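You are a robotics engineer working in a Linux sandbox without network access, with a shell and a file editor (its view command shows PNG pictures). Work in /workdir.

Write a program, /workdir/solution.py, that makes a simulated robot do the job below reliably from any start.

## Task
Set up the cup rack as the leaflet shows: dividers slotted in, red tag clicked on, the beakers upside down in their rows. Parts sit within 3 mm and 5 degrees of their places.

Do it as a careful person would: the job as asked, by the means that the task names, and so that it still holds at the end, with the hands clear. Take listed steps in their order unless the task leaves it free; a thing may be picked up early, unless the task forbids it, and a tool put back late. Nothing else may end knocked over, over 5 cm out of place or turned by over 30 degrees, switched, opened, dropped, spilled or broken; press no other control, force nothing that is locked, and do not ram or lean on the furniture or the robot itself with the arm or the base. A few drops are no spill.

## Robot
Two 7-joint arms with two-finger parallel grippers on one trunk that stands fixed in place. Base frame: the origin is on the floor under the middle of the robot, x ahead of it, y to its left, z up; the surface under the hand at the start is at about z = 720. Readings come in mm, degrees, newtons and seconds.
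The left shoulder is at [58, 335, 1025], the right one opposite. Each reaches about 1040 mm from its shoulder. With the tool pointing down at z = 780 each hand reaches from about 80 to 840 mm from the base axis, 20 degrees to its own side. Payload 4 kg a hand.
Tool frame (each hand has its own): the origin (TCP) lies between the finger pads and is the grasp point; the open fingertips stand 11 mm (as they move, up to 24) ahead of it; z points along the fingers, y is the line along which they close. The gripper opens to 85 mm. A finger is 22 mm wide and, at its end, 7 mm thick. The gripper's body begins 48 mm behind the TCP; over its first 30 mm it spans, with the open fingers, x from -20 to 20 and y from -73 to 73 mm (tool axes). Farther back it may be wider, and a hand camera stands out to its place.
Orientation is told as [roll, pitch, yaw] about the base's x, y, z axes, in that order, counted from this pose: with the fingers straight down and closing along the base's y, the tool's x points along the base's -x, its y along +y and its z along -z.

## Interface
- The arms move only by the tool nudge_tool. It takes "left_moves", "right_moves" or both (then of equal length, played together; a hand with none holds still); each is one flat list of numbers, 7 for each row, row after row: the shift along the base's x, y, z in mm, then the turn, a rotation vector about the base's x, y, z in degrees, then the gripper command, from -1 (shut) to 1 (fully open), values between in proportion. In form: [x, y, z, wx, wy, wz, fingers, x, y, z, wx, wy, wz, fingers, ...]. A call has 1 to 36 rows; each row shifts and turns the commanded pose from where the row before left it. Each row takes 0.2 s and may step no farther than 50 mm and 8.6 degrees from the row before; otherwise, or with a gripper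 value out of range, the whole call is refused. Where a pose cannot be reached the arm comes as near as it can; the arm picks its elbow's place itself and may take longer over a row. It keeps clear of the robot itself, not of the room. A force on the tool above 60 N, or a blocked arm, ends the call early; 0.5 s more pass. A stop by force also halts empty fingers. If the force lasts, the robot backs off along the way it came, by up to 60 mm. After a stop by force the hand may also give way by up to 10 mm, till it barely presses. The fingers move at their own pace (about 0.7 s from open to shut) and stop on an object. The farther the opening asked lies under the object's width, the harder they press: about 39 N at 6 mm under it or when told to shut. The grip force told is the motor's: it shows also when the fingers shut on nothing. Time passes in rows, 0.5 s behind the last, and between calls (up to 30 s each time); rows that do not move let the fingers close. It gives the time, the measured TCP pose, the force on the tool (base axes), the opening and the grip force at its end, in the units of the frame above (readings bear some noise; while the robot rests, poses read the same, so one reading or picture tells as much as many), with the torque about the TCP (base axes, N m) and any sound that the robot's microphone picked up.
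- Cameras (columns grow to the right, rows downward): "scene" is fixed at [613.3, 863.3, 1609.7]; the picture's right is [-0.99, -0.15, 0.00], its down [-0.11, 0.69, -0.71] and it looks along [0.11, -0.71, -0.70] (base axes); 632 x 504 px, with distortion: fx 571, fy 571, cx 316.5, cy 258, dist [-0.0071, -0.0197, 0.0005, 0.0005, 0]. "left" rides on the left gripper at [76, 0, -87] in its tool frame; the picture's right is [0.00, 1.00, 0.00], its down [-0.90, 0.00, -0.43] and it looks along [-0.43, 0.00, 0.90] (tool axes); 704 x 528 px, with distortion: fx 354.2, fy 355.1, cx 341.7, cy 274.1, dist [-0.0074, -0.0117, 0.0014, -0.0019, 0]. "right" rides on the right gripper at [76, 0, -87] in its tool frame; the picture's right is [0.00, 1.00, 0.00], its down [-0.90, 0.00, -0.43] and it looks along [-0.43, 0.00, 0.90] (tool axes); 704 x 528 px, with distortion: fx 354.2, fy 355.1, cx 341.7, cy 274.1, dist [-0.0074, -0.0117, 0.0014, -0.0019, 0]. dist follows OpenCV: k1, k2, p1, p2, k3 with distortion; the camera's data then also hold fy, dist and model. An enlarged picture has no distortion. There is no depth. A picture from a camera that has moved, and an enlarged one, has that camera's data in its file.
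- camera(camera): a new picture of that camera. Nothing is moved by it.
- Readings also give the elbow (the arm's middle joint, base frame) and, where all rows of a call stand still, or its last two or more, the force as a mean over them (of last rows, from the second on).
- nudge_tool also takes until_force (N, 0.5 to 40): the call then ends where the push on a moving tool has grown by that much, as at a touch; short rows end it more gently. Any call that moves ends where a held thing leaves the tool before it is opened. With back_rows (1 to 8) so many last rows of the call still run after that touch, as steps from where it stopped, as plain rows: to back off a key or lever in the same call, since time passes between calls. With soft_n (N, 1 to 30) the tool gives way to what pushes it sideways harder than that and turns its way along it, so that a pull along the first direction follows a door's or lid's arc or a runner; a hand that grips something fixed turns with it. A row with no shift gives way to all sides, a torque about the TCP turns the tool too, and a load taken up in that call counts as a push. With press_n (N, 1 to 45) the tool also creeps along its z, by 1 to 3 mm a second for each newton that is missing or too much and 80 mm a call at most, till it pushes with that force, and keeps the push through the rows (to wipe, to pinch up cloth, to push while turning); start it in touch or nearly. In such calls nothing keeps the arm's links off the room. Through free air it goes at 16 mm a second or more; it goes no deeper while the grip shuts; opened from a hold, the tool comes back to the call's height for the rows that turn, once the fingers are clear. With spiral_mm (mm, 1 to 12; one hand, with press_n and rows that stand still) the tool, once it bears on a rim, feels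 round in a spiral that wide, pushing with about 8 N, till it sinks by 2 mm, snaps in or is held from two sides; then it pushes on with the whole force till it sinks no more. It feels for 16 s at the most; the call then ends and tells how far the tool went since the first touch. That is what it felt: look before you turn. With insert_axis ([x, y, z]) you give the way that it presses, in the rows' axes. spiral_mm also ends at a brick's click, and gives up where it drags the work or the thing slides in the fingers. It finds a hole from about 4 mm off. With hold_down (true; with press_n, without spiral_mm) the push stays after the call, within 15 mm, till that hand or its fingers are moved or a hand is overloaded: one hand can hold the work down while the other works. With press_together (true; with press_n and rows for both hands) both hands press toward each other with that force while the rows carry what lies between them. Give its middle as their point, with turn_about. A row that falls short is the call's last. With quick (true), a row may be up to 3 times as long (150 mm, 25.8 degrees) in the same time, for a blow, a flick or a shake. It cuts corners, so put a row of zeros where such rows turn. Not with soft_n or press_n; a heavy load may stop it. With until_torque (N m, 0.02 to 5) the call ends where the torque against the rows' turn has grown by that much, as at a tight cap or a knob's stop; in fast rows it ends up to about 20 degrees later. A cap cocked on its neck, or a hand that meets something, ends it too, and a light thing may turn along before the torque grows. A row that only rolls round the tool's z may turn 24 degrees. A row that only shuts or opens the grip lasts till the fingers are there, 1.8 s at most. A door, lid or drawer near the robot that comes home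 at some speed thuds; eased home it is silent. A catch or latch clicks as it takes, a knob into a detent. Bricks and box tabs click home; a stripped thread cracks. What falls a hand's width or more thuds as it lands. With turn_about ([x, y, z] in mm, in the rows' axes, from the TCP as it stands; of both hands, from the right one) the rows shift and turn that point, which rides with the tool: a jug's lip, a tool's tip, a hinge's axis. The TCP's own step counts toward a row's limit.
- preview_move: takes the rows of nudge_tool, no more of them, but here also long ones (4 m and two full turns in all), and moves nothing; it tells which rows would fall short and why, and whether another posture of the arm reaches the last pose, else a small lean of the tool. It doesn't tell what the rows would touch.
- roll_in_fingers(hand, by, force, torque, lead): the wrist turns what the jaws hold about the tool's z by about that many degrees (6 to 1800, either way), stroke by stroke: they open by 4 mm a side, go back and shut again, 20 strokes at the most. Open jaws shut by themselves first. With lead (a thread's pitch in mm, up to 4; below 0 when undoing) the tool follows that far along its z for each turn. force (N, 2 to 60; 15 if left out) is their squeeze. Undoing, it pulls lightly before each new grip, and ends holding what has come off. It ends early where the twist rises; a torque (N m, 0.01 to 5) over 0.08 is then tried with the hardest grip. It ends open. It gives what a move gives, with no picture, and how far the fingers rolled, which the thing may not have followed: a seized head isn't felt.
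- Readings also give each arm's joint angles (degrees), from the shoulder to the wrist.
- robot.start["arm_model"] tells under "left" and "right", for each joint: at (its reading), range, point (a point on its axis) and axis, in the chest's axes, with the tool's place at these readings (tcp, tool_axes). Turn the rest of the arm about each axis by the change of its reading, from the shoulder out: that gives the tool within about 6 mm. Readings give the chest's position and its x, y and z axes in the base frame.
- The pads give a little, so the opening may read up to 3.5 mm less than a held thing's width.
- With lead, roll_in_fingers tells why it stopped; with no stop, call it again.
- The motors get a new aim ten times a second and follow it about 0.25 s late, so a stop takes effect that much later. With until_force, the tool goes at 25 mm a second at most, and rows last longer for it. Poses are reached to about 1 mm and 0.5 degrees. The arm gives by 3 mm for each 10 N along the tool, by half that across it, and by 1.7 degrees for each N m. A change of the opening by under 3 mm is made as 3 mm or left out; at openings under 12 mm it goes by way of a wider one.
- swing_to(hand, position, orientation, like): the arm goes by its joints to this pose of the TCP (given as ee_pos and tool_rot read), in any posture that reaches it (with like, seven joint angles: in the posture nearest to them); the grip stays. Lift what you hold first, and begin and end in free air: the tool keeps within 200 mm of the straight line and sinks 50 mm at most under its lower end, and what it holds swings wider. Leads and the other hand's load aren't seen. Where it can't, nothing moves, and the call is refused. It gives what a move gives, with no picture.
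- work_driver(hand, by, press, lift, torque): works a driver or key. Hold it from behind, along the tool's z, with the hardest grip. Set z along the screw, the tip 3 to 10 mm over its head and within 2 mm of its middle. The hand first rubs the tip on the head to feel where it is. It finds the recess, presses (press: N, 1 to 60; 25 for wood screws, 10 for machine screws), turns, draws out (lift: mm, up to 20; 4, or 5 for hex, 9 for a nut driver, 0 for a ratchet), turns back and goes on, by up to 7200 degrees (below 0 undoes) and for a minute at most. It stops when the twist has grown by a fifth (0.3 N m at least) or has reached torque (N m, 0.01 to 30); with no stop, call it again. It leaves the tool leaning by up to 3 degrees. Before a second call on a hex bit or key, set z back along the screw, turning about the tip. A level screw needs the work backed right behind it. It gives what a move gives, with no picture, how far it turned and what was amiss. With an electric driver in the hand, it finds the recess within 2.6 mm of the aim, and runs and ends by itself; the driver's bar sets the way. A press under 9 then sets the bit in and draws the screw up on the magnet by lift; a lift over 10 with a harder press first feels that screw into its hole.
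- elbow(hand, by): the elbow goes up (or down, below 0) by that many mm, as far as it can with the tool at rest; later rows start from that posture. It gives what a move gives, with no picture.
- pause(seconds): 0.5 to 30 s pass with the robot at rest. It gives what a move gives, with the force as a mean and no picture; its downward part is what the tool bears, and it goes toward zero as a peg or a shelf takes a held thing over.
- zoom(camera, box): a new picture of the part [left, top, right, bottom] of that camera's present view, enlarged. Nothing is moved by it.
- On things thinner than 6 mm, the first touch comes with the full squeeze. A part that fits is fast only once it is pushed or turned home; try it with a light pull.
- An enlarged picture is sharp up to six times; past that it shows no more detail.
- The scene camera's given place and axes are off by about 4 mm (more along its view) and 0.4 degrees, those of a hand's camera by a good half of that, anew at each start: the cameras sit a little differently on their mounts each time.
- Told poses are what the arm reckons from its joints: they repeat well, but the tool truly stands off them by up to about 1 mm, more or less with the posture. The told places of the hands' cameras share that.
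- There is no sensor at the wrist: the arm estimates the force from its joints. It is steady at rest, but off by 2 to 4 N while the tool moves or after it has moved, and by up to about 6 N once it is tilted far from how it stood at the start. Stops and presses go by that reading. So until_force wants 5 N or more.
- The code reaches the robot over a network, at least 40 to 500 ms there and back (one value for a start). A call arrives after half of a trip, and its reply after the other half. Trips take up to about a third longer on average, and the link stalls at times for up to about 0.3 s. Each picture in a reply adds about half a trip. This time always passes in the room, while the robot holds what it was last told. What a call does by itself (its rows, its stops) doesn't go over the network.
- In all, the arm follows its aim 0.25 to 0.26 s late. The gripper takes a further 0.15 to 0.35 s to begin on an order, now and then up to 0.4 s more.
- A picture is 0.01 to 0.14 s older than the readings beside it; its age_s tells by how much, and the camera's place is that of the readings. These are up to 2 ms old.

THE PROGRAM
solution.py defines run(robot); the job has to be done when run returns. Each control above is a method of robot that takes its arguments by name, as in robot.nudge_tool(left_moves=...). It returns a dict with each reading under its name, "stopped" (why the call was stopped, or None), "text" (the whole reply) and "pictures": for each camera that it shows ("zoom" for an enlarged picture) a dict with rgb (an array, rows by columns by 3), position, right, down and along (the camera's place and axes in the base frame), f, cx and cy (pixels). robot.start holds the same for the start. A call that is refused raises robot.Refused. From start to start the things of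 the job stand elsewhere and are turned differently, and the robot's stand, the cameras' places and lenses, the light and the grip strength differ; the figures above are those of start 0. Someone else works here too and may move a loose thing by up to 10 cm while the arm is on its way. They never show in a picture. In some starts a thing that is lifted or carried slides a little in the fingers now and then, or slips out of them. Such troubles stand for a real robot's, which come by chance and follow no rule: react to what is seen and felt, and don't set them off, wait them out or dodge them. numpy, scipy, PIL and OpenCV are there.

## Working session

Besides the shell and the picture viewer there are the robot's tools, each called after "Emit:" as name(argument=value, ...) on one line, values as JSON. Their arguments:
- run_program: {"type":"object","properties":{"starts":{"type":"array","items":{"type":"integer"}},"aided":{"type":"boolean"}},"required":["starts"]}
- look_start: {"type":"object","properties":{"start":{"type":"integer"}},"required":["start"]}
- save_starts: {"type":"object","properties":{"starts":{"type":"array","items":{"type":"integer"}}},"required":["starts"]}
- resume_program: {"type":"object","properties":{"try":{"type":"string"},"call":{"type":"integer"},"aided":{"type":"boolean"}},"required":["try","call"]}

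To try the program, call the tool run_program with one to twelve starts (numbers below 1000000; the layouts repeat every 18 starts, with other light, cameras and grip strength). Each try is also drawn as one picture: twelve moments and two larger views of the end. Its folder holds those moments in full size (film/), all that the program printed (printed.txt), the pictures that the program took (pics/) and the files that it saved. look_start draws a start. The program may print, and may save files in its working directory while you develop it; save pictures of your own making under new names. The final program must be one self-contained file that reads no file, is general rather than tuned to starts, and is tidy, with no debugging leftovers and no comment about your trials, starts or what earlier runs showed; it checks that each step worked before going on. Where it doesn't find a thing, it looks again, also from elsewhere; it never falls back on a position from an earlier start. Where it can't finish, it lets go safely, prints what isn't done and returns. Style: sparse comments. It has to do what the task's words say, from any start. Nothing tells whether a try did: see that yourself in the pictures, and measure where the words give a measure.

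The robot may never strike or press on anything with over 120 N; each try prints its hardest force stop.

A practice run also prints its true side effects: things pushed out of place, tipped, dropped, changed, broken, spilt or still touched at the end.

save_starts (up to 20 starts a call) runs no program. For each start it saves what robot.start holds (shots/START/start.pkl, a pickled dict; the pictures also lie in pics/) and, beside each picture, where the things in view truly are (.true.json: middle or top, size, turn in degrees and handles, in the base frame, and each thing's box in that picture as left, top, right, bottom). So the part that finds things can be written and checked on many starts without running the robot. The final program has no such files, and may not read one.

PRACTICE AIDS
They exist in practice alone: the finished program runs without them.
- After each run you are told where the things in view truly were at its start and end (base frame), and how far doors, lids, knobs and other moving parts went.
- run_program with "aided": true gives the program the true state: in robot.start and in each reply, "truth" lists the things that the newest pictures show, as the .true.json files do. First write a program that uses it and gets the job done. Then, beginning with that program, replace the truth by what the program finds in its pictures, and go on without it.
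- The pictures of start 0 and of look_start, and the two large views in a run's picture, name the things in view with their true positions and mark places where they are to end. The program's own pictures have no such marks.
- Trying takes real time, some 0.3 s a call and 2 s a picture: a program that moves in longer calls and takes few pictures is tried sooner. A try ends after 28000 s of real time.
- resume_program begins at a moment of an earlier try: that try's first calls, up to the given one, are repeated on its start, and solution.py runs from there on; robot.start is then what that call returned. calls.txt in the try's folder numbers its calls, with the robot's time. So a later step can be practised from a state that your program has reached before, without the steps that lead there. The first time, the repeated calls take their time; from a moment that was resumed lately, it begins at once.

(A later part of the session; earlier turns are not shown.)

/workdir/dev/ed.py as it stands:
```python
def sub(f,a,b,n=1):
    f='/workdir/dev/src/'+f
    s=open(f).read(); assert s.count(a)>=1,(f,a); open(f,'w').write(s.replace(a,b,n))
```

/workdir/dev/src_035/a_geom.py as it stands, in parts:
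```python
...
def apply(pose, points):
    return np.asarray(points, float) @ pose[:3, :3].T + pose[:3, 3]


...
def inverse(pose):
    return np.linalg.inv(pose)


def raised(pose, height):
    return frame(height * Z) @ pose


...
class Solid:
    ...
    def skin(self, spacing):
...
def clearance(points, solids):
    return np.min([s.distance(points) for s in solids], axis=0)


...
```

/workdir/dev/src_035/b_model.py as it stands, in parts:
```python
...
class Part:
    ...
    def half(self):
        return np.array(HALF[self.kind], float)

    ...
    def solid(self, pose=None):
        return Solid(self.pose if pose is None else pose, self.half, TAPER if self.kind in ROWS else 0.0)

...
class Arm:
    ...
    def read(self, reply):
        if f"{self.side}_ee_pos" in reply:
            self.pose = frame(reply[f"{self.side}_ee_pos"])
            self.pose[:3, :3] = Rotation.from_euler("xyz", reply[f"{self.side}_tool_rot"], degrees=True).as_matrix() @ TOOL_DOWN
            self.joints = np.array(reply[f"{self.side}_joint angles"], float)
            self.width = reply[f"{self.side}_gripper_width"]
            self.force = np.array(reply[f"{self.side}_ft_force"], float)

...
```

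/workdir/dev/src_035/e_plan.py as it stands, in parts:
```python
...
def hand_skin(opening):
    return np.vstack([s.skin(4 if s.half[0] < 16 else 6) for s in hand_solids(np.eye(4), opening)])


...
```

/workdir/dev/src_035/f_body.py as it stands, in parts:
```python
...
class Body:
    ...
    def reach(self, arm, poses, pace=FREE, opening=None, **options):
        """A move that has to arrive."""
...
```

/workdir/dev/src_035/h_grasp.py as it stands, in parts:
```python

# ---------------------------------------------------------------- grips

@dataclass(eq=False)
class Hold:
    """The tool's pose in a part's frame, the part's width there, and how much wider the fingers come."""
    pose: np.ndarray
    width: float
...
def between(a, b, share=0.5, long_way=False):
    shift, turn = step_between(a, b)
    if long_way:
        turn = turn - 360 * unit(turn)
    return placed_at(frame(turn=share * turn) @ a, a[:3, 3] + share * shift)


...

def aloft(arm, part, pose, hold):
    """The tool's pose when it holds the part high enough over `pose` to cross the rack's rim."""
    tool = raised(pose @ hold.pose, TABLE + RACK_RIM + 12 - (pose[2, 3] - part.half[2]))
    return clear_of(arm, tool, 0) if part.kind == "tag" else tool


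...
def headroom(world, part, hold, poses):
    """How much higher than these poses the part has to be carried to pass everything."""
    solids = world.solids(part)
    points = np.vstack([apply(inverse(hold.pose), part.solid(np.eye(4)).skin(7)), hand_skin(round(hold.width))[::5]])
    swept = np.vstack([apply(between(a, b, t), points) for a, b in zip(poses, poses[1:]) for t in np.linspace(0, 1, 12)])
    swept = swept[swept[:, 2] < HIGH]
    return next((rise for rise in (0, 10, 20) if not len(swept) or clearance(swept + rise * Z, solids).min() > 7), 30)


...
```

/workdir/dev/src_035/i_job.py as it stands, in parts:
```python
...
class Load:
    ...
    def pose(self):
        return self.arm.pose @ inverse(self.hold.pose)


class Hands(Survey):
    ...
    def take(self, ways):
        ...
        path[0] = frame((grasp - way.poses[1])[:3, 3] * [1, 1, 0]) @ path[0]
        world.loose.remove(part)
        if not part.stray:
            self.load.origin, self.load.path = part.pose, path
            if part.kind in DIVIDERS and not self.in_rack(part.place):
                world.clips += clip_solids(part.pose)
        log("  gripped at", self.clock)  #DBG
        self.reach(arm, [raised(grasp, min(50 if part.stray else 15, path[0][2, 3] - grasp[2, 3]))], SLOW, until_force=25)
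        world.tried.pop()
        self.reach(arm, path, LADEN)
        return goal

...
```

View /tmp/m.png

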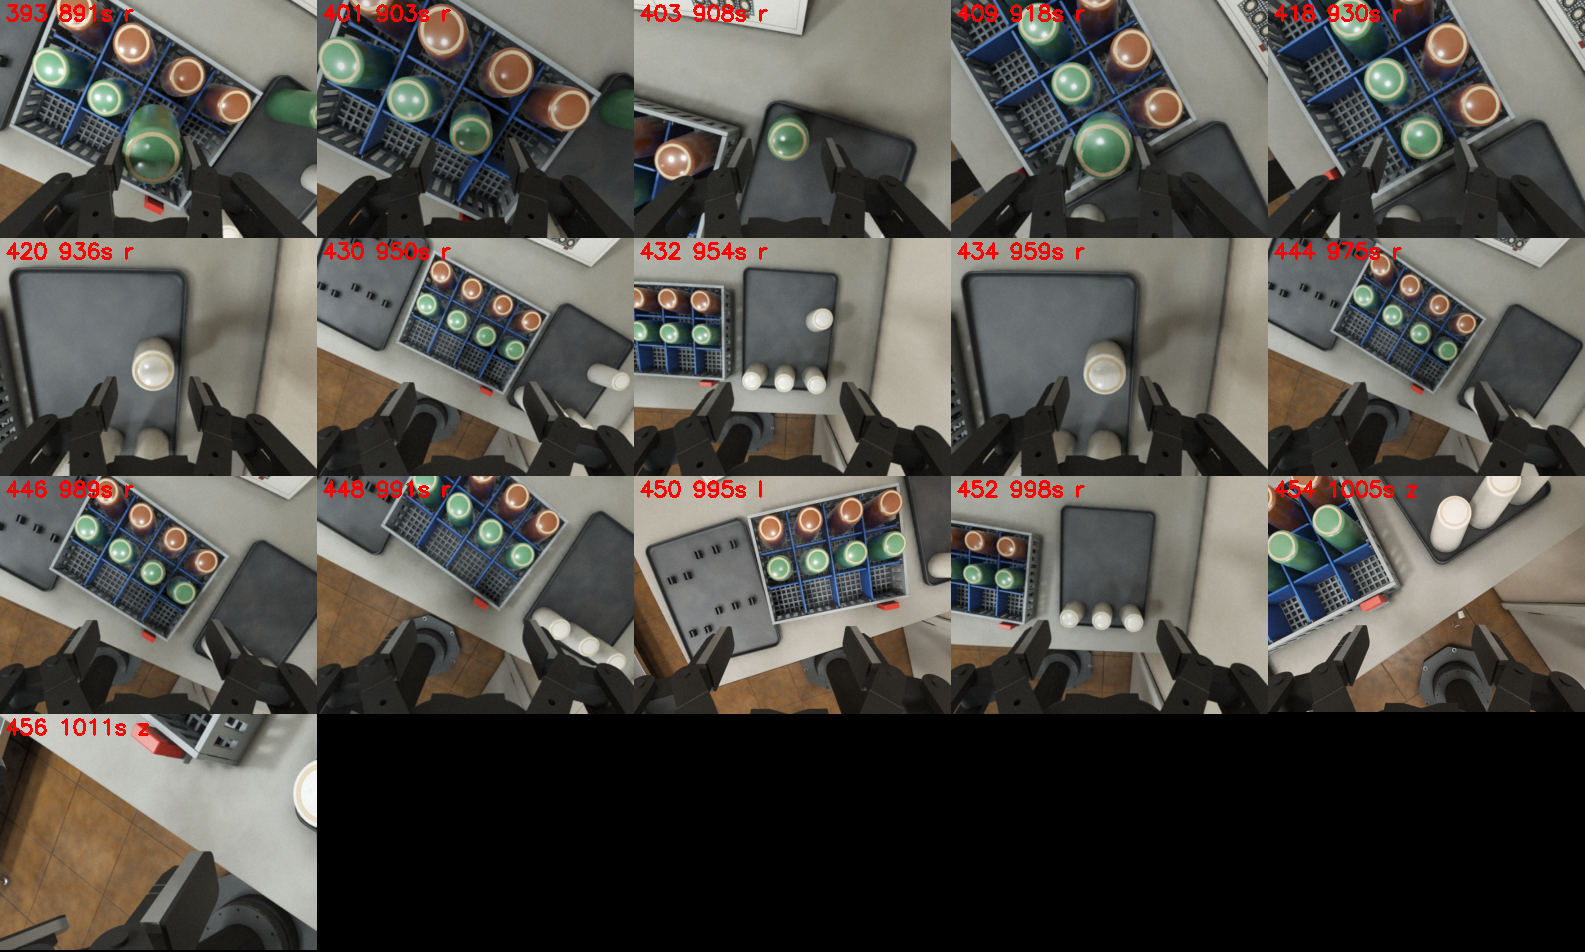

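```bash
cd /workdir && cat > solution.py <<'EOF'
def run(robot):
    s=robot.start
    print("\n".join(l for l in s.get("text","").splitlines() if not l.startswith(("left","chest")))[:900])
    for cam in ("right","scene"):
        r=robot.camera(camera=cam)
        t=r.get("truth") or []
        for k in (t.get("things", []) if isinstance(t, dict) else t):
            if "rack" in k["name"]: print(cam,k)
EOF
```

```text
(no output)
```

Emit:
resume_program(try="035_start300", call=438, aided=true)

```text
start 300: the program ran to its end; ended at 967 s after 2 calls; force stops 0; side effects: rack white2 is still touched; picture: runs/038_start300/film.png
truly, at the start (base frame, mm): 
truly, at the end (base frame, mm): cup rack middle [711.0, -19.0, 747.0], turned -91.0 degrees; long divider middle [754.0, -20.0, 749.0], turned 89.0 degrees; long divider middle [685.0, -18.0, 749.0], turned 89.0 degrees; short divider middle [722.0, 50.0, 749.0], turned 179.0 degrees; short divider middle [720.0, -19.0, 749.0], turned 179.0 degrees; short divider middle [718.0, -88.0, 749.0], turned 179.0 degrees; espresso beaker middle [616.0, -303.0, 763.0], turned -1.0 degrees; espresso beaker middle [617.0, -229.0, 763.0], turned -1.0 degrees; espresso beaker middle [759.0, -377.0, 764.0], turned -2.0 degrees; espresso beaker middle [614.0, -377.0, 763.0], turned -1.0 degrees; espresso beaker middle [717.0, -54.0, 765.0], turned 27.0 degrees; espresso beaker middle [717.0, -123.0, 765.0], turned 42.0 degrees; espresso beaker middle [723.0, 84.0, 765.0], turned 40.0 degrees; espresso beaker middle [720.0, 15.0, 765.0], turned 13.0 degrees; espresso beaker middle [788.0, -57.0, 765.0], turned 30.0 degrees; espresso beaker middle [786.0, -125.0, 765.0], turned 7.0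 degrees
clock: 966.2
right_ee_pos: [755.0, -377.7, 809.2]
right_tool_rot: [0.0, 12.1, 179.9]
right_ft_force: [0.9, -0.4, 0.8]
right_torque: [0.27, 0.17, 0.04]
right_gripper_width: 44.9
right_grip_force: 30.1
right_joint angles: [10.9, 60.0, 36.7, 61.3, -39.5, 57.2, 26.0]
right_elbow: [421.0, -266.9, 1231.9]
right joints allow a turn about the tool's z of: [210.0, -190.0]
right {'name': 'cup rack', 'centre': [711.0, -19.0, 747.0], 'size': [285.0, 233.0, 54.0], 'yaw': -91.0, 'tilt': 0, 'foot_top_z': [720.0, 774.0]}
scene {'name': 'cup rack', 'centre': [711.0, -19.0, 747.0], 'size': [285.0, 233.0, 54.0], 'yaw': -91.0, 'tilt': 0, 'foot_top_z': [720.0, 774.0]}
```

Emit:
resume_program(try="035_start300", call=439, aided=true)

```text
start 300: the program ran to its end; ended at 970 s after 2 calls; force stops 0; side effects: none; picture: runs/039_start300/film.png
truly, at the start (base frame, mm): 
truly, at the end (base frame, mm): cup rack middle [710.0, -18.0, 747.0], turned -92.0 degrees; long divider middle [754.0, -19.0, 749.0], turned 89.0 degrees; long divider middle [685.0, -18.0, 749.0], turned 88.0 degrees; short divider middle [722.0, 51.0, 749.0], turned 179.0 degrees; short divider middle [720.0, -19.0, 749.0], turned 178.0 degrees; short divider middle [718.0, -88.0, 749.0], turned 178.0 degrees; espresso beaker middle [616.0, -303.0, 763.0], turned -1.0 degrees; espresso beaker middle [618.0, -229.0, 763.0], turned -1.0 degrees; espresso beaker middle [671.0, -204.0, 770.0], turned 18.0 degrees; espresso beaker middle [614.0, -377.0, 763.0], turned -1.0 degrees; espresso beaker middle [717.0, -53.0, 765.0], turned 27.0 degrees; espresso beaker middle [717.0, -123.0, 765.0], turned 42.0 degrees; espresso beaker middle [723.0, 85.0, 765.0], turned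 40.0 degrees; espresso beaker middle [720.0, 16.0, 765.0], turned 13.0 degrees; espresso beaker middle [788.0, -57.0, 765.0], turned 29.0 degrees; espresso beaker middle [785.0, -125.0, 765.0], turned 7.0 degrees
clock: 969.6
right_ee_pos: [643.6, -121.3, 854.9]
right_tool_rot: [0.4, 11.8, -163.5]
right_ft_force: [0.1, -0.9, 0.1]
right_torque: [0.22, 0.04, -0.03]
right_gripper_width: 36.1
right_grip_force: 0.1
right_joint angles: [39.6, 47.5, 36.4, 79.7, -33.7, 51.2, 20.3]
right_elbow: [305.0, -135.9, 1305.9]
right joints allow a turn about the tool's z of: [210.0, -220.0]
stopped in row 14 (right hand): the held thing left the tool; the commanded pose is now the measured one
right {'name': 'cup rack', 'centre': [710.0, -18.0, 747.0], 'size': [285.0, 233.0, 54.0], 'yaw': -92.0, 'tilt': 0, 'foot_top_z': [720.0, 774.0]}
scene {'name': 'cup rack', 'centre': [710.0, -18.0, 747.0], 'size': [285.0, 233.0, 54.0], 'yaw': -92.0, 'tilt': 0, 'foot_top_z': [720.0, 774.0]}
```

```bash
cd /workdir && cat dev/slips.py && grep -h -B0 "  held" runs/03[23]_*/log.txt | head -8 && grep -n "take white" -A22 runs/033_start114/log.txt | head -40
```

```text
import glob,re,sys
import numpy as np
tot=0
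for d in sorted(glob.glob('/workdir/runs/*')):
    try: L=open(d+'/log.txt').read().splitlines()
    except: continue
    g=0; kind=''; gp=None; takes=0
    for l in L:
        if l.startswith('take '): kind=l.split()[1]; takes+=1
        m=re.match(r'  #(\d+) ([\d.]+) move (\w+) (\d+) rows to \[(.*?)\] off \[(.*?)\]',l)
        if m:
            p=np.array(m.group(5).split(),float)+np.array(m.group(6).split(),float)
            if 'left the tool' in l:
                print(d.split('/')[-1],'#'+m.group(1),kind,'take no',takes,'after %.1fs'%(float(m.group(2))-g),'moved',(p-gp).round() if gp is not None else None, 'at',p.round(), re.search(r'heard.*',l).group(0) if 'heard' in l else '')
            last=p
        if l.startswith('  gripped'): g=float(l.split()[-1]); gp=last
    tot+=takes
print(tot,'takes')
  held [0.51, 0.1, -0.74] ypr [0.05, -0.16, 0.52] share 0.99 views 2
--
  held [-1.56, -0.93, -1.0] ypr [-0.2, -0.48, 0.58] share 0.99 views 2
--
  held [-0.29, -0.78, -0.7] ypr [-0.41, 0.5, 0.3] share 0.97 views 2
--
  held [-0.32, -1.76, -0.85] ypr [0.21, 0.04, 0.41] share 0.96 views 2
--
372:take white right cost 3.6 [760.19, -395.4, 761.8] ypr [0.0, -0.0, 0.0] -> [760.1, -394.64, 763.11] ypr [0.0, 0.0, 0.0] share 1.00 hold [-4.54, 0.0, 37.36] ypr [0.0, -12.0, 180.0] 47
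373-  #291 500.6 move right 1 rows to [ 755.6 -394.6  830.5] off [-0.1 -0.3  0.2] 0.40 w 58.9 F [ 1.8 -0.5  2.8] q [-4. 56.  4. 58. -5. 54.  8.]   
374-  #292 502.5 move right 6 rows to [ 755.6 -394.6  800.5] off [ 0.5 -0.5 -0.3] 0.40 w 58.9 F [ 0.8 -0.9  2.6] q [-4. 58.  4. 60. -5. 51.  9.] {'until_force': 8}  
375-  #293 503.8 move right 1 rows to [ 755.6 -394.6  800.5] off [ 0.5 -1.   0.2] 0.41 w 45.9 F [ 1.  -1.3  3.2] q [-4. 58.  4. 60. -5. 51.  9.]   
376-  gripped at 503.8
377-  #294 505.1 move right 3 rows to [ 755.6 -394.6  815.5] off [0.2 0.2 0.1] 0.44 w 45.9 F [ 0.5  0.3 -0.1] q [-4. 57.  4. 59. -5. 53.  8.] {'until_force': 25}  
378-  #295 510.3 move right 23 rows to [638.5  91.  860.4] off [ 0.2 -0.8  0.2] 0.33 w 45.9 F [1.5 0.3 1. ] q [36. 57. -1. 51.  2. 61. -4.]   
379-  rack [717.46, -5.79, 719.22] ypr [-86.61, -0.2, -0.02] share 0.88
380-  held [0.21, -0.52, 0.11] ypr [-0.0, -0.0, -0.0] share 1.00 views 1
381-  #297 513.3 move right 2 rows to [639.2  91.1 853.4] off [ 0.6 -0.8  0. ] 0.41 w 45.9 F [2.7 0.3 1.1] q [36. 57. -1. 51.  2. 60. -5.]   
382-  #298 516.0 move right 10 rows to [639.2  91.1 807.4] off [ 0.2 -1.2 -0.3] 0.42 w 45.9 F [1.7 0.1 1.4] q [36. 60. -1. 53.  2. 55. -5.] {'until_force': 8}  
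383-  #299 516.8 move right 1 rows to [639.1  91.9 807.4] off [ 0.1 -0.9 -0.4] 0.41 w 45.9 F [1.4 0.  1.1] q [36. 60. -1. 53.  2. 55. -5.]   
384-  #300 518.0 move right 2 rows to [639.1  91.9 798.4] off [-0.1 -1.1  4.1] 0.42 w 45.9 F [-1.4 -1.6  6.3] q [36. 60. -1. 54.  2. 54. -5.] {'until_force': 7}  
385-  #301 518.8 move right 1 rows to [639.1  91.9 801. ] off [-0.1 -1.   1.5] 0.41 w 45.9 F [ 0.2 -0.3  3.4] q [36. 60. -1. 54.  2. 54. -5.]   
386-  #302 520.1 move right 1 rows to [639.1  91.9 801. ] off [-0.1 -0.9  0.3] 0.41 w 57.4 F [1.5 0.6 1.8] q [36. 60. -1. 54.  2. 54. -5.]   
387-  #303 521.5 move right 3 rows to [639.  92. 831.] off [ 0.4 -1.3  0.2] 0.41 w 57.4 F [ 0.   0.2 -0.2] q [36. 58. -1. 52.  2. 58. -5.]   
388-  #304 522.5 move right 1 rows to [639.   92.  847.1] off [ 0.4 -1.4 -0.2] 0.42 w 57.4 F [0.8 0.5 0.6] q [36. 58. -1. 51.  2. 60. -5.]   
389-  rack [716.86, -5.47, 719.48] ypr [-86.6, -0.01, 0.18] share 0.89
390-seated white beaker 1 [0.53, 0.54, 0.51] ypr [-0.0, -0.0, -0.0] share 0.95
391-CHECKPOINT 305
392-  #306 528.4 move right 9 rows to [ 612.1 -243.6  846.9] off [ 0.2  0.1 -0. ] 0.32 w 57.4 F [1.2 0.2 2. ] q [14. 38.  7. 94. -4. 37. -6.]   
393:take white right cost 2.4 [616.68, -243.59, 761.58] ypr [0.0, -0.0, -0.0] -> [617.06, -243.8, 763.16] ypr [0.0, -0.0, -0.0] share 1.00 hold [-4.54, 0.0, 37.36] ypr [0.0, -12.0, 180.0] 47
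394-  #308 530.3 move right 1 rows to [ 612.5 -243.8  830.5] off [ 0.5 -1.   0.1] 0.39 w 57.4 F [1.1 0.7 2.2] q [14. 39.  7. 94. -4. 35. -6.]   
395-  #309 532.1 move right 6 rows to [ 612.5 -243.8  800.5] off [ 0.4 -0.4  0.7] 0.34 w 57.4 F [1.6 0.1 2.3] q [14. 42.  6. 95. -5. 30. -6.] {'until_force': 8}  
396-  #310 534.1 move right 1 rows to [ 612.5 -243.8  800.5] off [ 0.2 -0.8  0.5] 0.32 w 45.9 F [1.6 0.  2.6] q [13. 42.  6. 96. -5. 30. -6.]   
397-  gripped at 534.1
398-  #311 535.4 move right 3 rows to [ 612.5 -243.8  815.5] off [-0.1 -1.1  1. ] 0.32 w 45.9 F [ 0.1 -0.1 -1. ] q [14. 41.  6. 95. -4. 33. -6.] {'until_force': 25}  
399-  #312 538.9 move right 14 rows to [641.9  22.4 860.3] off [-0.1 -1.1  0.9] 0.47 w 45.9 F [ 0.8 -1.  -0.1] q [30. 51. -2. 62.  1. 55.  2.]   
400-  rack [717.16, -5.74, 719.63] ypr [-86.62, -0.25, 0.09] share 0.88
401-  held [-0.09, -0.34, 0.14] ypr [-0.0, -0.0, 0.0] share 1.00 views 1
402-  #314 541.8 move right 2 rows to [642.8  22.2 854.1] off [ 0.7 -1.6 -0.3] 0.28 w 45.9 F [ 0.7 -0.1  0.7] q [30. 52. -2. 62.  1. 54.  2.]   
403-  #315 544.5 move right 10 rows to [642.8  22.2 808.1] off [ 0.4 -1.4 -0.3] 0.28 w 45.9 F [0.8 0.7 1.9] q [30. 55. -2. 65.  1. 48.  2.] {'until_force': 8}  
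404-  #316 545.4 move right 1 rows to [642.5  23.3 808.1] off [ 0.4 -1.2 -0.1] 0.28 w 45.9 F [0.8 0.1 1.8] q [30. 55. -2. 65.  2. 48.  2.]   
405-  #317 546.8 move right 2 rows to [642.5  23.3 799.1] off [ 0.1 -1.6  3.8] 0.28 w 45.9 F [0.3 0.4 2.7] q [30. 55. -2. 65.  2. 48.  2.] {'until_force': 7} stopped in row 2 (right hand): the force on the tool changed by as much as was asked; the commanded pose now lies on the row's line, as far along as the tool got 
406-  #318 548.1 move right 1 rows to [642.6  21.7 802.9] off [0. 0. 0.] 0.00 w 57.4 F [0.4 0.5 2.3] q [30. 55. -2. 65.  2. 48.  2.]   
407-  #319 549.4 move right 3 rows to [642.7  21.6 832.9] off [0.1 0.6 0.2] 0.00 w 57.4 F [0.9 1.1 0.9] q [30. 53. -2. 64.  1. 51.  2.]   
408-  #320 550.4 move right 1 rows to [642.7  21.6 847.2] off [-0.2  0.7 -0.4] 0.00 w 57.4 F [0.9 0.5 0.9] q [30. 52. -2. 63.  1. 53.  2.]   
409-  rack [717.19, -5.55, 719.87] ypr [-86.63, -0.26, 0.23] share 0.90
410-seated white beaker 2 [0.82, -0.1, 0.44] ypr [-0.0, -0.0, -0.0] share 0.94
411-CHECKPOINT 321
```

```bash
cd /workdir && cat > dev/slides.py <<'EOF'
import glob,re
import numpy as np
n={}
for d in sorted(glob.glob('/workdir/runs/*')):
    try: L=open(d+'/log.txt').read().splitlines()
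    except: continue
    kind=None; ws=[]; g=False
    for l in L:
        if l.startswith('take '): kind=l.split()[1]; g=False; ws=[]
        m=re.match(r'  #(\d+) ([\d.]+) move (\w+) (\d+) rows.* w ([\d.]+) F',l)
        if m:
            lastw=float(m.group(5))
            if g: ws.append(lastw)
        if l.startswith('  gripped'): g=True; ws=[lastw]
        m=re.match(r'  held \[(.*?)\] ypr \[(.*?)\] share ([\d.]+)',l)
        if m and g:
            p=np.array(eval(m.group(1))); r=np.array(eval(m.group(2))); g=False
            k='beaker' if kind in('white','green','brown') else kind
            n[k]=n.get(k,0)+1
            if np.linalg.norm(p)>3.5 or (k=='beaker' and ws[0]-ws[-1]>0.3): print(d.split('/')[-1],kind,p,r.round(1),m.group(3),ws)
print(n)
EOF
python3 dev/slides.py; python3 dev/slips.py | grep -v "^0\(2[6-9]\|3[014]\)" | tail -40; cat dev/x_drop.py
```

```text
019_start15 short [ 3.54  0.64 -3.13] [-0.2 -0.8  0.2] 0.99 [2.7, 2.7, 2.7]
019_start4 short [-0.49  1.2  -8.07] [0.1 0.6 0.1] 0.56 [2.9, 3.2, 3.2, 2.9, 85.3]
019_start6 brown [ 3.12  0.35 -2.95] [ 0.  0. -0.] 0.97 [45.6, 45.6, 44.8]
019_start7 long [ 2.19  0.06 -5.7 ] [0.4 4.  0.2] 0.97 [2.8, 2.8, 2.8]
019_start7 white [ -2.11   2.4  -13.  ] [ 0. -0. -0.] 1.00 [44.8, 43.8, 43.8]
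019_start7 white [-0.85 -0.02  0.65] [-0. -0.  0.] 1.00 [45.1, 45.1, 44.8]
020_start13 short [-2.39  1.18  3.27] [ 0.4 -0.9  0.2] 0.96 [2.8, 2.8, 2.8]
020_start16 short [-3.84  0.2   1.87] [ 0.2  0.3 -0.1] 0.63 [3.2, 2.9, 2.9, 85.1]
020_start16 tag [ 0.96 -3.31 -1.53] [-0.  -0.2 -0.2] 1.00 [30.1, 30.1, 30.1]
020_start18 brown [2.76 3.36 0.6 ] [-0.  0. -0.] 1.00 [45.2, 45.2, 45.2]
020_start19 long [-3.38  0.98  0.01] [-0.3 -0.  -0. ] 0.96 [2.9, 2.9, 2.9, 85.1]
020_start19 short [-1.17 -0.93 -4.88] [-0.4 -0.6  0.1] 0.92 [2.9, 2.9, 2.9, 85.1]
020_start19 tag [-0.1  -5.33  0.02] [ 0. -0. -1.] 1.00 [30.1, 30.1, 30.1]
020_start22 long [-6.56  0.12  0.86] [0.1 0.2 0. ] 0.42 [2.9, 2.9, 2.9, 85.3]
020_start8 brown [-0.08  4.34  0.19] [-0.  0. -0.] 0.97 [45.6, 45.6, 45.6]
022_start20 long [ 1.09  1.85 -2.98] [0.1 0.5 0.4] 0.89 [3.2, 2.8, 2.8, 85.3]
022_start31 brown [ 0.03 -3.62  0.59] [-0.  0.  0.] 0.98 [46.1, 46.1, 46.1]
022_start31 brown [-0.37 -4.18 -0.48] [0. 0. 0.] 0.97 [46.1, 46.1, 46.1]
023_start21 short [-2.51  2.81 -3.29] [-0.4  0.7  0.1] 0.94 [42.0, 42.0, 42.0, 85.1, 42.0, 85.1, 31.9, 31.9, 3.1, 64.7, 64.7, 64.7, 64.7, 2.8, 85.1]
024_start0 long [-1.48  1.03  9.49] [-0.3  3.8  0.3] 0.99 [2.7, 2.7, 2.7, 85.3]
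024_start0 short [ 4.68 -1.49 -0.52] [-0.   0.6 -0.2] 0.70 [42.0, 42.0, 42.0, 84.8, 42.0, 84.8, 32.3, 32.3, 2.7, 65.5, 65.5, 65.5, 65.5, 2.7, 85.3]
024_start0 short [ 2.95  0.09 -7.65] [-0.1  0.1 -0.3] 0.66 [42.0, 42.0, 42.0, 85.3, 42.0, 85.3, 32.3, 32.3, 2.7, 64.9, 64.9, 64.9, 64.9, 2.7, 84.8]
024_start0 short [ 1.76 -0.66 -5.92] [ 0.  -3.2 -0.6] 0.89 [2.7, 2.7, 2.7, 84.8, 2.7, 84.8, 31.5, 31.5, 3.1, 30.0, 30.0, 30.0, 30.0, 2.7, 85.3]
024_start2 long [ 3.61 -0.54 -0.83] [0.3 0.2 0.2] 0.93 [2.7, 2.7, 2.7, 85.3]
024_start2 short [ -4.26   0.83 -13.97] [-0.  -4.6  0.4] 0.97 [2.7, 2.7, 2.7, 85.3, 2.7, 85.3, 85.3, 32.0, 32.0, 3.1, 29.9, 29.9, 29.9, 29.9, 2.7, 85.3]
024_start2 short [ 1.44 -0.4  -4.29] [ 0.1  6.1 -0.2] 0.97 [3.1, 3.1, 2.7, 85.3, 2.7, 85.3, 32.0, 32.0, 3.1, 29.9, 29.9, 29.9, 29.9, 29.9, 2.7, 85.3]
024_start3 short [ -0.07  -0.62 -10.38] [ 0.  -1.  -0.4] 0.92 [42.1, 42.1, 42.1, 85.3, 42.1, 85.3, 31.7, 31.7, 3.2, 65.5, 65.5, 65.5, 65.5, 2.9, 65.5, 2.9, 85.3, 32.4, 32.4, 32.4, 3.2, 29.9, 29.9, 29.9, 29.9, 29.9, 2.9, 85.0]
024_start4 long [-2.02  0.34 -5.16] [ 0.4  3.8 -0.2] 0.98 [42.0, 42.0, 42.0, 85.3, 42.0, 85.3, 31.6, 31.6, 2.9, 64.7, 64.7, 64.7, 64.7, 2.9, 84.7]
024_start5 long [-0.34 -0.8   8.74] [-0.1 -4.3  0.5] 0.99 [2.8, 2.8, 2.8, 85.2]
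024_start6 long [-0.88 -0.32 -3.54] [ 0.1  0.  -0. ] 0.97 [42.0, 42.0, 42.0, 85.2, 42.0, 85.2, 32.4, 32.4, 32.4, 2.8, 64.8, 64.8, 64.8, 64.8, 2.8, 84.8]
024_start6 short [-1.13  0.76 -5.37] [-0.1  4.3 -0.4] 0.91 [42.0, 42.0, 42.0, 85.2, 42.0, 85.2, 31.6, 31.6, 3.2, 65.6, 65.6, 65.6, 65.6, 2.8, 85.2]
024_start7 long [ 0.21 -0.63 -4.08] [ 0.4 -0.2 -0.2] 0.97 [42.0, 42.0, 41.6, 85.0, 41.6, 85.0, 32.5, 32.5, 3.1, 65.5, 65.5, 65.5, 65.5, 65.5, 2.8, 85.0, 32.5, 32.5, 3.1, 30.1, 30.1, 30.1, 30.1, 2.8, 85.0]
025_start0 brown [1.64 0.73 2.74] [-0.  0. -0.] 0.98 [55.6, 55.6, 55.6, 57.1, 55.6, 85.3, 70.3, 70.3, 70.3, 45.6, 75.6, 75.6, 75.6, 75.6, 45.6]
025_start0 brown [ 3.68 -0.68 -7.45] [0. 0. 0.] 1.00 [54.4, 54.4, 54.4, 54.4, 85.3, 54.4, 85.3, 69.9, 69.9, 44.1, 74.3, 74.3, 74.3, 74.3, 74.3, 43.7]
025_start1 short [ 2.87 -0.66  5.97] [-0.3  0.4 -0.4] 0.67 [2.8, 2.8, 2.8]
025_start2 brown [ 13.74   5.63 -10.65] [ 0.  0. -0.] 1.00 [50.0, 50.0, 50.0, 84.7, 50.0, 84.7, 78.9, 78.9, 54.1, 70.0, 70.0, 70.0, 70.0, 70.0, 54.1, 84.7, 70.0, 70.0, 42.2, 74.1, 74.1, 74.1, 74.1, 42.2]
025_start2 brown [ 5.14 -1.32  5.  ] [-0.  0.  0.] 0.97 [50.3, 50.3, 50.3, 85.3, 50.3, 85.3, 70.4, 70.4, 46.2, 70.0, 70.0, 70.0, 70.0, 46.2]
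025_start2 white [ -9.74 -12.68  -0.26] [-0. -0.  0.] 1.00 [49.3, 49.3, 49.3, 85.3, 85.3, 49.3, 85.3, 79.2, 79.2, 55.1, 69.4, 69.4, 69.4, 69.4, 69.4, 54.7, 54.7, 85.3, 70.0, 70.0, 44.5, 74.8, 74.8, 74.8, 44.5]
025_start2 white [-0.93 -1.32 -3.12] [ 0. -0.  0.] 1.00 [48.3, 48.3, 48.3, 85.3, 48.3, 85.3, 79.2, 79.2, 54.7, 68.7, 68.7, 68.7, 68.7, 68.7, 54.7, 85.3, 70.4, 85.3, 85.3, 85.3, 85.3, 54.7, 85.3, 70.4, 70.4, 45.6, 74.8, 74.5, 74.5, 74.8, 45.6]
025_start3 brown [0.01 2.84 2.13] [-0. -0. -0.] 1.00 [45.7, 45.7, 45.7]
025_start3 green [-1.96 -1.42 -3.42] [0. 0. 0.] 1.00 [45.7, 45.7, 45.7]
025_start3 white [ 6.28 -2.55  1.46] [-0.  0.  0.] 0.99 [45.7, 44.3, 44.3]
025_start3 white [ 1.5  -3.64  0.78] [-0.  0.  0.] 1.00 [46.8, 46.1, 46.1]
025_start4 long [-1.43  0.77 -6.07] [-0.2  4.5  0.1] 0.99 [2.9, 2.9, 2.9, 85.3]
025_start4 short [-0.41 -1.05 -4.13] [-0.2 -0.6 -0.3] 0.94 [2.9, 2.9, 2.9, 85.3]
025_start4 green [ 0.82 -0.35 -5.09] [ 0. -0. -0.] 0.98 [44.7, 44.7, 44.1]
025_start4 white [-1.24 -4.59 -2.08] [ 0. -0.  0.] 1.00 [44.7, 44.7, 44.7]
025_start7 brown [ 0.91 -0.35 -1.76] [ 0.  0. -0.] 1.00 [45.5, 45.5, 44.8]
026_start7 white [-1.73 -1.34 -4.74] [ 0. -0. -0.] 0.94 [44.8, 44.8, 43.8]
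026_start7 white [ 6.49 -7.19 -2.2 ] [0. 0. 0.] 0.96 [45.8, 45.8, 45.8]
026_start7 white [ 2.19 -9.49 -7.05] [0. 0. 0.] 0.99 [44.8, 44.8, 44.8, 44.8]
027_start7 green [-1.2  -3.17  1.46] [-0. -0.  0.] 0.95 [45.5, 45.5, 45.5]
027_start7 green [-0.7  -3.03  1.14] [ 0.  0. -0.] 0.74 [48.3, 45.8, 45.1]
027_start7 white [-1.61 -0.52 -4.31] [ 0. -0. -0.] 0.94 [44.8, 44.8, 44.1]
028_start41 green [ 1.05  1.87 -3.54] [ 0.  0. -0.] 1.00 [44.4, 44.4, 44.4, 85.3, 85.3]
028_start41 green [-1.83  3.1  -0.94] [ 0.  0. -0.] 0.93 [44.7, 44.7, 44.7]
028_start41 white [ 9.63  3.6  -5.21] [0. 0. 0.] 1.00 [44.7, 44.7, 44.7]
028_start41 white [  0.78  10.63 -10.99] [0. 0. 0.] 0.93 [45.5, 45.5, 45.2]
028_start41 white [ -0.17 -11.15  -6.75] [ 0. -0. -0.] 1.00 [45.5, 45.5, 45.2]
028_start42 brown [ 0.51  0.98 -2.77] [ 0.  0. -0.] 0.98 [46.4, 46.4, 45.7]
028_start42 white [-1.91  0.38 -0.34] [ 0.  0. -0.] 1.00 [46.8, 46.8, 46.1]
028_start44 brown [ 2.14  2.96 -2.75] [ 0.  0. -0.] 0.95 [45.6, 45.6, 45.2]
028_start45 short [-0.94  0.63 12.61] [ 0.1  0.2 -0. ] 0.95 [2.9, 2.9, 2.9, 85.1]
028_start45 brown [3.91 2.57 0.02] [-0.  0. -0.] 0.97 [44.8, 44.8, 44.8]
028_start45 green [ 2.92 -1.71 -3.12] [0. 0. 0.] 0.94 [45.6, 45.6, 44.8]
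028_start45 white [-0.33 -3.49  0.59] [-0. -0.  0.] 1.00 [46.0, 46.0, 46.0]
028_start51 short [-1.45  1.87 -5.06] [-0.1  4.4  0.3] 0.93 [42.0, 42.0, 42.0, 85.1, 42.0, 85.1, 31.9, 31.9, 3.2, 61.9, 61.9, 61.9, 61.9, 2.9, 84.7]
028_start51 brown [-1.91  0.34 -0.39] [0. 0. 0.] 0.97 [45.6, 45.6, 45.2]
028_start51 green [-2.86 -0.37 -0.78] [0. 0. 0.] 1.00 [45.6, 45.6, 44.8]
029_start101 short [-0.24 -1.76 -4.04] [0.3 1.1 0.2] 0.92 [2.7, 2.7, 2.7, 85.3]
029_start101 green [ 1.74  1.11 -5.88] [ 0.  0. -0.] 0.96 [45.9, 45.9, 44.9]
029_start101 green [ 1.61  0.95 -4.2 ] [ 0.  0. -0.] 1.00 [45.9, 45.9, 45.2]
029_start102 green [1.6  3.69 0.26] [-0.  0. -0.] 1.00 [47.3, 47.3, 47.3]
029_start102 green [-0.67 -0.01  0.19] [-0.  0. -0.] 1.00 [52.3, 52.3, 52.3, 55.9, 52.3, 52.3, 84.7, 70.1, 70.1, 45.1, 72.0, 72.0, 72.0, 72.0, 72.0, 45.1, 85.2, 45.1]
029_start102 white [ 0.91 -1.18 -1.92] [ 0. -0.  0.] 1.00 [47.5, 47.5, 46.8]
029_start103 short [-1.01  1.77 -3.33] [-0.1 -0.2 -0.1] 0.96 [2.9, 2.9, 2.9, 85.1]
029_start105 long [ 3.79  0.58 -0.25] [ 0.4 -0.2  0.3] 0.98 [2.8, 2.8, 2.8, 85.1]
029_start105 green [ 3.17  0.96 -0.86] [ 0.  0. -0.] 0.99 [45.5, 45.5, 44.9]
029_start105 green [ 3.11  0.53 -0.98] [0. 0. 0.] 1.00 [45.5, 45.5, 44.9]
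029_start105 green [ -2.71   1.34 -12.47] [ 0. -0.  0.] 0.97 [45.5, 45.5, 41.6]
029_start105 green [-3.48 -0.97 -4.91] [ 0. -0.  0.] 0.95 [46.0, 46.0, 45.3]
029_start105 white [3.81 1.27 1.4 ] [-0.  0. -0.] 1.00 [46.0, 46.0, 46.0]
029_start105 white [ 3.59 -0.77  1.17] [-0.  0. -0.] 1.00 [46.0, 46.0, 46.0]
029_start107 short [ -0.48  -0.67 -14.1 ] [ 0.1 -0.9  0.5] 0.68 [2.7, 3.0, 3.0]
029_start107 short [ 2.31  1.47 11.78] [ 0.1  1.6 -0.2] 0.49 [2.7, 2.7, 2.7, 85.1]
029_start107 brown [ 1.93  0.25 -4.03] [ 0.  0. -0.] 0.96 [46.0, 46.0, 45.2]
029_start108 long [ 1.1   0.71 -3.88] [0.  0.4 0.1] 0.90 [3.3, 2.9, 2.9, 85.1]
032_start110 long [ 3.6  -0.59 -1.29] [0.2 0.2 0.3] 0.99 [2.8, 2.8, 2.8, 85.0]
032_start110 short [ -1.01  -1.42 -13.73] [-1.3  0.4  0.2] 0.38 [2.8, 2.8, 3.1, 85.0]
032_start110 tag [ 0.22 -4.43 -0.56] [-0.3 -0.1 -2. ] 0.84 [30.1, 30.1, 30.1, 85.0]
032_start110 brown [ 0.67 -0.59 -4.94] [0. 0. 0.] 1.00 [45.5, 45.5, 44.8]
032_start111 brown [1.1  3.65 0.09] [-0.  0. -0.] 1.00 [45.1, 45.1, 45.1]
032_start111 green [ 0.55  3.21 -1.52] [ 0.  0. -0.] 0.98 [45.6, 45.6, 45.6]
032_start111 white [ 1.15  1.21 -2.19] [ 0.  0. -0.] 1.00 [46.4, 46.4, 45.6]
032_start113 short [-0.73 -2.02 -4.64] [0.1 0.2 0.5] 0.97 [2.8, 2.8, 2.8]
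032_start113 brown [ 2.97  2.23 -2.64] [ 0.  0. -0.] 0.99 [45.6, 45.6, 44.8]
032_start113 brown [ 2.62  1.68 -3.74] [0. 0. 0.] 0.95 [45.6, 45.6, 44.8]
032_start113 green [-2.53  1.61 -6.26] [ 0. -0. -0.] 0.98 [44.8, 44.8, 43.7]
032_start113 white [ 1.49  0.75 -2.71] [0. 0. 0.] 1.00 [45.9, 45.1, 45.1]
033_start112 long [ -1.1    0.05 -13.66] [0.5 0.4 0.3] 0.99 [3.1, 2.7, 2.7, 85.3]
033_start112 brown [ 0.85  1.72 -1.09] [ 0.  0. -0.] 0.99 [45.6, 45.6, 45.2]
033_start116 white [-1.01  1.2  -3.92] [ 0. -0.  0.] 1.00 [44.8, 44.8, 44.8, 85.2]
033_start117 tag [-1.02 -3.31 -0.52] [ 0.3 -0.4 -1.1] 0.86 [30.0, 30.0, 30.0, 85.1]
034_start118 brown [-0.72  0.95  3.42] [-0.  0. -0.] 0.99 [43.9, 43.9, 43.9, 85.2, 43.9, 85.2, 77.3, 77.3, 53.3, 64.3, 64.3, 64.3, 64.3, 64.3, 53.3, 85.2, 70.3, 70.3, 46.8, 73.2, 73.2, 73.2, 73.2, 46.8, 73.2, 46.8, 85.2, 77.3, 77.3, 52.8, 67.2, 67.2, 67.2, 67.2, 67.2, 67.2, 52.8, 85.2, 71.3, 71.3, 46.3, 73.7, 73.7, 73.7, 73.7, 73.7, 46.3, 85.2]
034_start118 brown [-0.02  3.74  0.02] [ 0.  0. -0.] 1.00 [45.1, 45.1, 45.1]
034_start118 green [0.9  3.63 0.7 ] [-0.  0. -0.] 0.98 [46.8, 46.8, 46.8]
034_start118 white [2.07 2.72 0.86] [-0.  0. -0.] 1.00 [45.6, 45.6, 45.6]
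034_start119 short [ 0.95 -3.76  1.03] [-0.3 -0.6 -0.5] 0.96 [2.8, 2.8, 2.8, 84.8]
034_start121 long [  0.18  -1.39 -11.16] [ 0.2 -0.2  0.7] 0.98 [2.9, 3.2, 3.2, 85.1]
034_start121 long [ 1.42 -1.6  -4.41] [0.4 0.2 0.2] 0.97 [2.9, 2.9, 2.9, 2.9, 85.1]
034_start121 short [-6.87 -0.29  0.04] [-0.4 -0.2  0.3] 0.99 [3.2, 2.9, 2.9, 85.1]
{'long': 142, 'short': 199, 'tag': 47, 'beaker': 645}
012_start5 #152 green take no 10 after 250.5s moved None at [ 821. -188.  891.] 
016_start5 #61 long take no 2 after 145.8s moved None at [670. 372. 803.] 
018_start0 #157 tag take no 8 after 254.9s moved None at [558.  57. 876.] heard: thud
018_start0 #308 green take no 17 after 471.8s moved None at [720.  64. 860.] 
018_start5 #101 short take no 5 after 158.8s moved None at [744. 291. 801.] 
019_start4 #54 short take no 3 after 1.5s moved [ 0.  1. 14.] at [756. 250. 795.] 
019_start4 #90 short take no 5 after 3.4s moved [ -6. -31.  59.] at [750. 219. 837.] 
019_start4 #155 tag take no 8 after 5.2s moved [-11. -88.  89.] at [588. 238. 845.] heard: thud
019_start6 #308 white take no 17 after 2.7s moved [ 1. 19. 70.] at [ 611. -224.  870.] 
020_start12 #76 short take no 4 after 4.4s moved [ -17. -170.   60.] at [728.  66. 838.] 
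020_start15 #17 long take no 1 after 5.5s moved [-192. -268.   60.] at [ 602. -471.  838.] 
020_start25 #18 long take no 1 after 5.7s moved [-196. -263.   60.] at [ 615. -463.  837.] 
022_start21 #77 short take no 4 after 3.7s moved [ -19. -139.   58.] at [739. 110. 838.] 
022_start21 #113 short take no 6 after 1.6s moved [ 1.  0. 15.] at [735. 167. 788.] 
025_start0 #197 brown take no 9 after 3.9s moved [-12. 140.  89.] at [ 812. -191.  886.] 
025_start3 #43 long take no 2 after 16.8s moved [-4.  1. 13.] at [716. 331. 792.] 
032_start111 #244 green take no 13 after 2.9s moved [-11.  15.  89.] at [ 818. -298.  890.] 
032_start112 #15 long take no 1 after 2.9s moved [ 10. -45.  60.] at [695. 361. 836.] 
032_start113 #327 green take no 17 after 2.7s moved [-42.  22.  60.] at [ 788. -202.  862.] 
033_start116 #302 white take no 16 after 3.8s moved [ 41. 162.  61.] at [652. -72. 861.] 
1386 takes

# artificial slips: DROPS maps a seat name to the share of the carry at which the part is let go
_reach, _fill = Hands.reach, Job.fill
def fill(self, seat, parts):
    self.seat_name = seat.name
    return _fill(self, seat, parts)
def reach(self, arm, poses, pace=FREE, opening=None, **options):
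    name = getattr(self, 'seat_name', None)
    if self.load and self.load.path is poses and name in DROPS:
        share = DROPS.pop(name)
        if share is None: share = np.random.default_rng(int(abs(self.robot.start['left_ee_pos'][0]) * 10) + self.calls).uniform(0, 3)
        k = min(int(share), 2)
        stop = between(([arm.aim] + poses)[k], poses[k], share - k)
        _reach(self, arm, poses[:k] + [stop], pace)
        log('DROP', name, share, show(self.load.pose))
        squeeze = arm.opening
        self.move(arm, [arm.aim], opening=arm.width + 12)
        self.move(arm, [arm.aim], opening=squeeze)
        raise Trouble('artificial drop')
    return _reach(self, arm, poses, pace, opening, **options)
Hands.reach, Job.fill = reach, fill
```

```bash
cd /workdir && cat dev/ed.py && grep -ho "heard.*" runs/*/log.txt | sed 's/[0-9.]\+//g' | sort | uniq -c | sort -rn | head; grep -l "crash" runs/*/log.txt; python3 - <<'EOF'
exec(open('dev/ed.py').read())
sub('h_grasp.py','''def aloft(arm, part, pose, hold):
    """The tool's pose when it holds the part high enough over `pose` to cross the rack's rim."""
    tool = raised(pose @ hold.pose, TABLE + RACK_RIM + 12 - (pose[2, 3] - part.half[2]))''','''def aloft(arm, part, pose, hold):
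    """The tool's pose when it holds the part high enough over `pose` to cross the rack's rim."""
    tool = raised(pose @ hold.pose, TABLE + RACK_RIM + SAG + 6 - (pose[2, 3] - part.half[2]))''')
sub('h_grasp.py','''    points = np.vstack([apply(inverse(hold.pose), part.solid(np.eye(4)).skin(7)), hand_skin(round(hold.width))[::5]])
    swept = np.vstack([apply(between(a, b, t), points) for a, b in zip(poses, poses[1:]) for t in np.linspace(0, 1, 12)])
    swept = swept[swept[:, 2] < HIGH]
    return next((rise for rise in (0, 10, 20) if not len(swept) or clearance(swept + rise * Z, solids).min() > 7), 30)''','''    skin, hand = apply(inverse(hold.pose), part.solid(np.eye(4)).skin(7)), hand_skin(round(hold.width))[::5]
    tools = [between(a, b, t) for a, b in zip(poses, poses[1:]) for t in np.linspace(0, 1, 20)]
    swept = np.vstack([points for tool in tools for points in (apply(tool, skin) - SAG * Z, apply(tool, hand))])
    swept = swept[swept[:, 2] < HIGH]
    return next((rise for rise in (0, 10, 20) if not len(swept) or clearance(swept + rise * Z, solids).min() > 5.5), 30)''')
sub('h_grasp.py','''# ---------------------------------------------------------------- grips
''','''# ---------------------------------------------------------------- grips

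# Room left under a carried part for sliding and swinging in the fingers.
SAG = 17.0

''')
sub('i_job.py','''        world.tried.pop()
        self.reach(arm, path, LADEN)''','''        world.tried.pop()
        self.reach(arm, path[:1], LADEN)
        self.reach(arm, path[1:], LADEN)''')
EOF
sed -n 1,14p dev/src/h_grasp.py
```

```text
def sub(f,a,b,n=1):
    f='/workdir/dev/src/'+f
    s=open(f).read(); assert s.count(a)>=1,(f,a); open(f,'w').write(s.replace(a,b,n))
     51 heard: snap
     14 heard: thud
      2 heard: crash
      1 heard: thud, thud, thud
      1 heard: thud, thud
      1 heard: snap']
runs/026_start7/log.txt
runs/029_start108/log.txt


# ---------------------------------------------------------------- grips

# Room left under a carried part for sliding and swinging in the fingers.
SAG = 17.0


@dataclass(eq=False)
class Hold:
    """The tool's pose in a part's frame, the part's width there, and how much wider the fingers come."""
    pose: np.ndarray
    width: float
    cost: float
```

```bash
cd /workdir && grep -n "heard" dev/src/*.py && grep -n "def call" -A14 dev/src/f_body.py && grep -n "def __init__" -A6 dev/src/f_body.py && grep -n "def find(" -A14 dev/src/g_survey.py
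```

```text
dev/src/a_geom.py:21:def sounds(reply): return " ".join(l for l in reply["text"].splitlines() if "sound" in l.lower() or "heard" in l.lower())  #DBG
dev/src/f_body.py:28:def heard(reply):
dev/src/f_body.py:29:    return " ".join(line for line in reply["text"].splitlines() if line.startswith("heard"))
dev/src/i_job.py:318:        """Pushes the tag harder and harder, giving way to the side, till it is heard to snap."""
dev/src/i_job.py:324:            snapped = any(word in heard(reply) for word in ("snap", "click"))
43:    def call(self, name, **arguments):
44-        try:
45-            reply = getattr(self.robot, name)(**arguments)
46-        except self.robot.Refused as refusal:
47-            raise Refusal(f"{name} was refused: {refusal}") from None
48-        for arm in self.arms:
49-            arm.read(reply)
50-        self.clock = reply.get("clock", 0); self.calls = getattr(self, 'calls', 0) + 1  #DBG
51-        return reply
52-
53-    def move(self, arm, poses, pace=FREE, opening=None, **options):
54-        """Straight runs through the poses; gives the last reply."""
55-        arm.opening = arm.opening if opening is None else opening
56-        grip, rows = float(np.clip(2 * arm.opening / FULL_OPENING - 1, -1, 1)), []
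57-        track = arm.joints[None, None]
35:    def __init__(self, robot):
36-        self.robot = robot
37-        self.arms = [Arm(side, robot.start) for side in SIDES]
38-        self.world = World(self.arms)
39-
40-    def other(self, arm):
41-        return self.arms[arm is self.arms[0]]
199:    def find(self, kind):
200-        """Searches for a missing part; None if it isn't found."""
201-        for place in self.sightings(kind):
202-            part = self.study(kind, place)
203-            if part:
204-                log("found", part.kind, show(part.pose), "stray" * part.stray, "mouth", heading(-part.pose[:3, 2]))  #DBG
205-                if kind == "tag" and kind not in self.last:
206-                    self.world.admit([part.place])
207-                self.world.loose.append(part)
208-                self.mark(kind, part.place)
209-                return part
210-        return None
```

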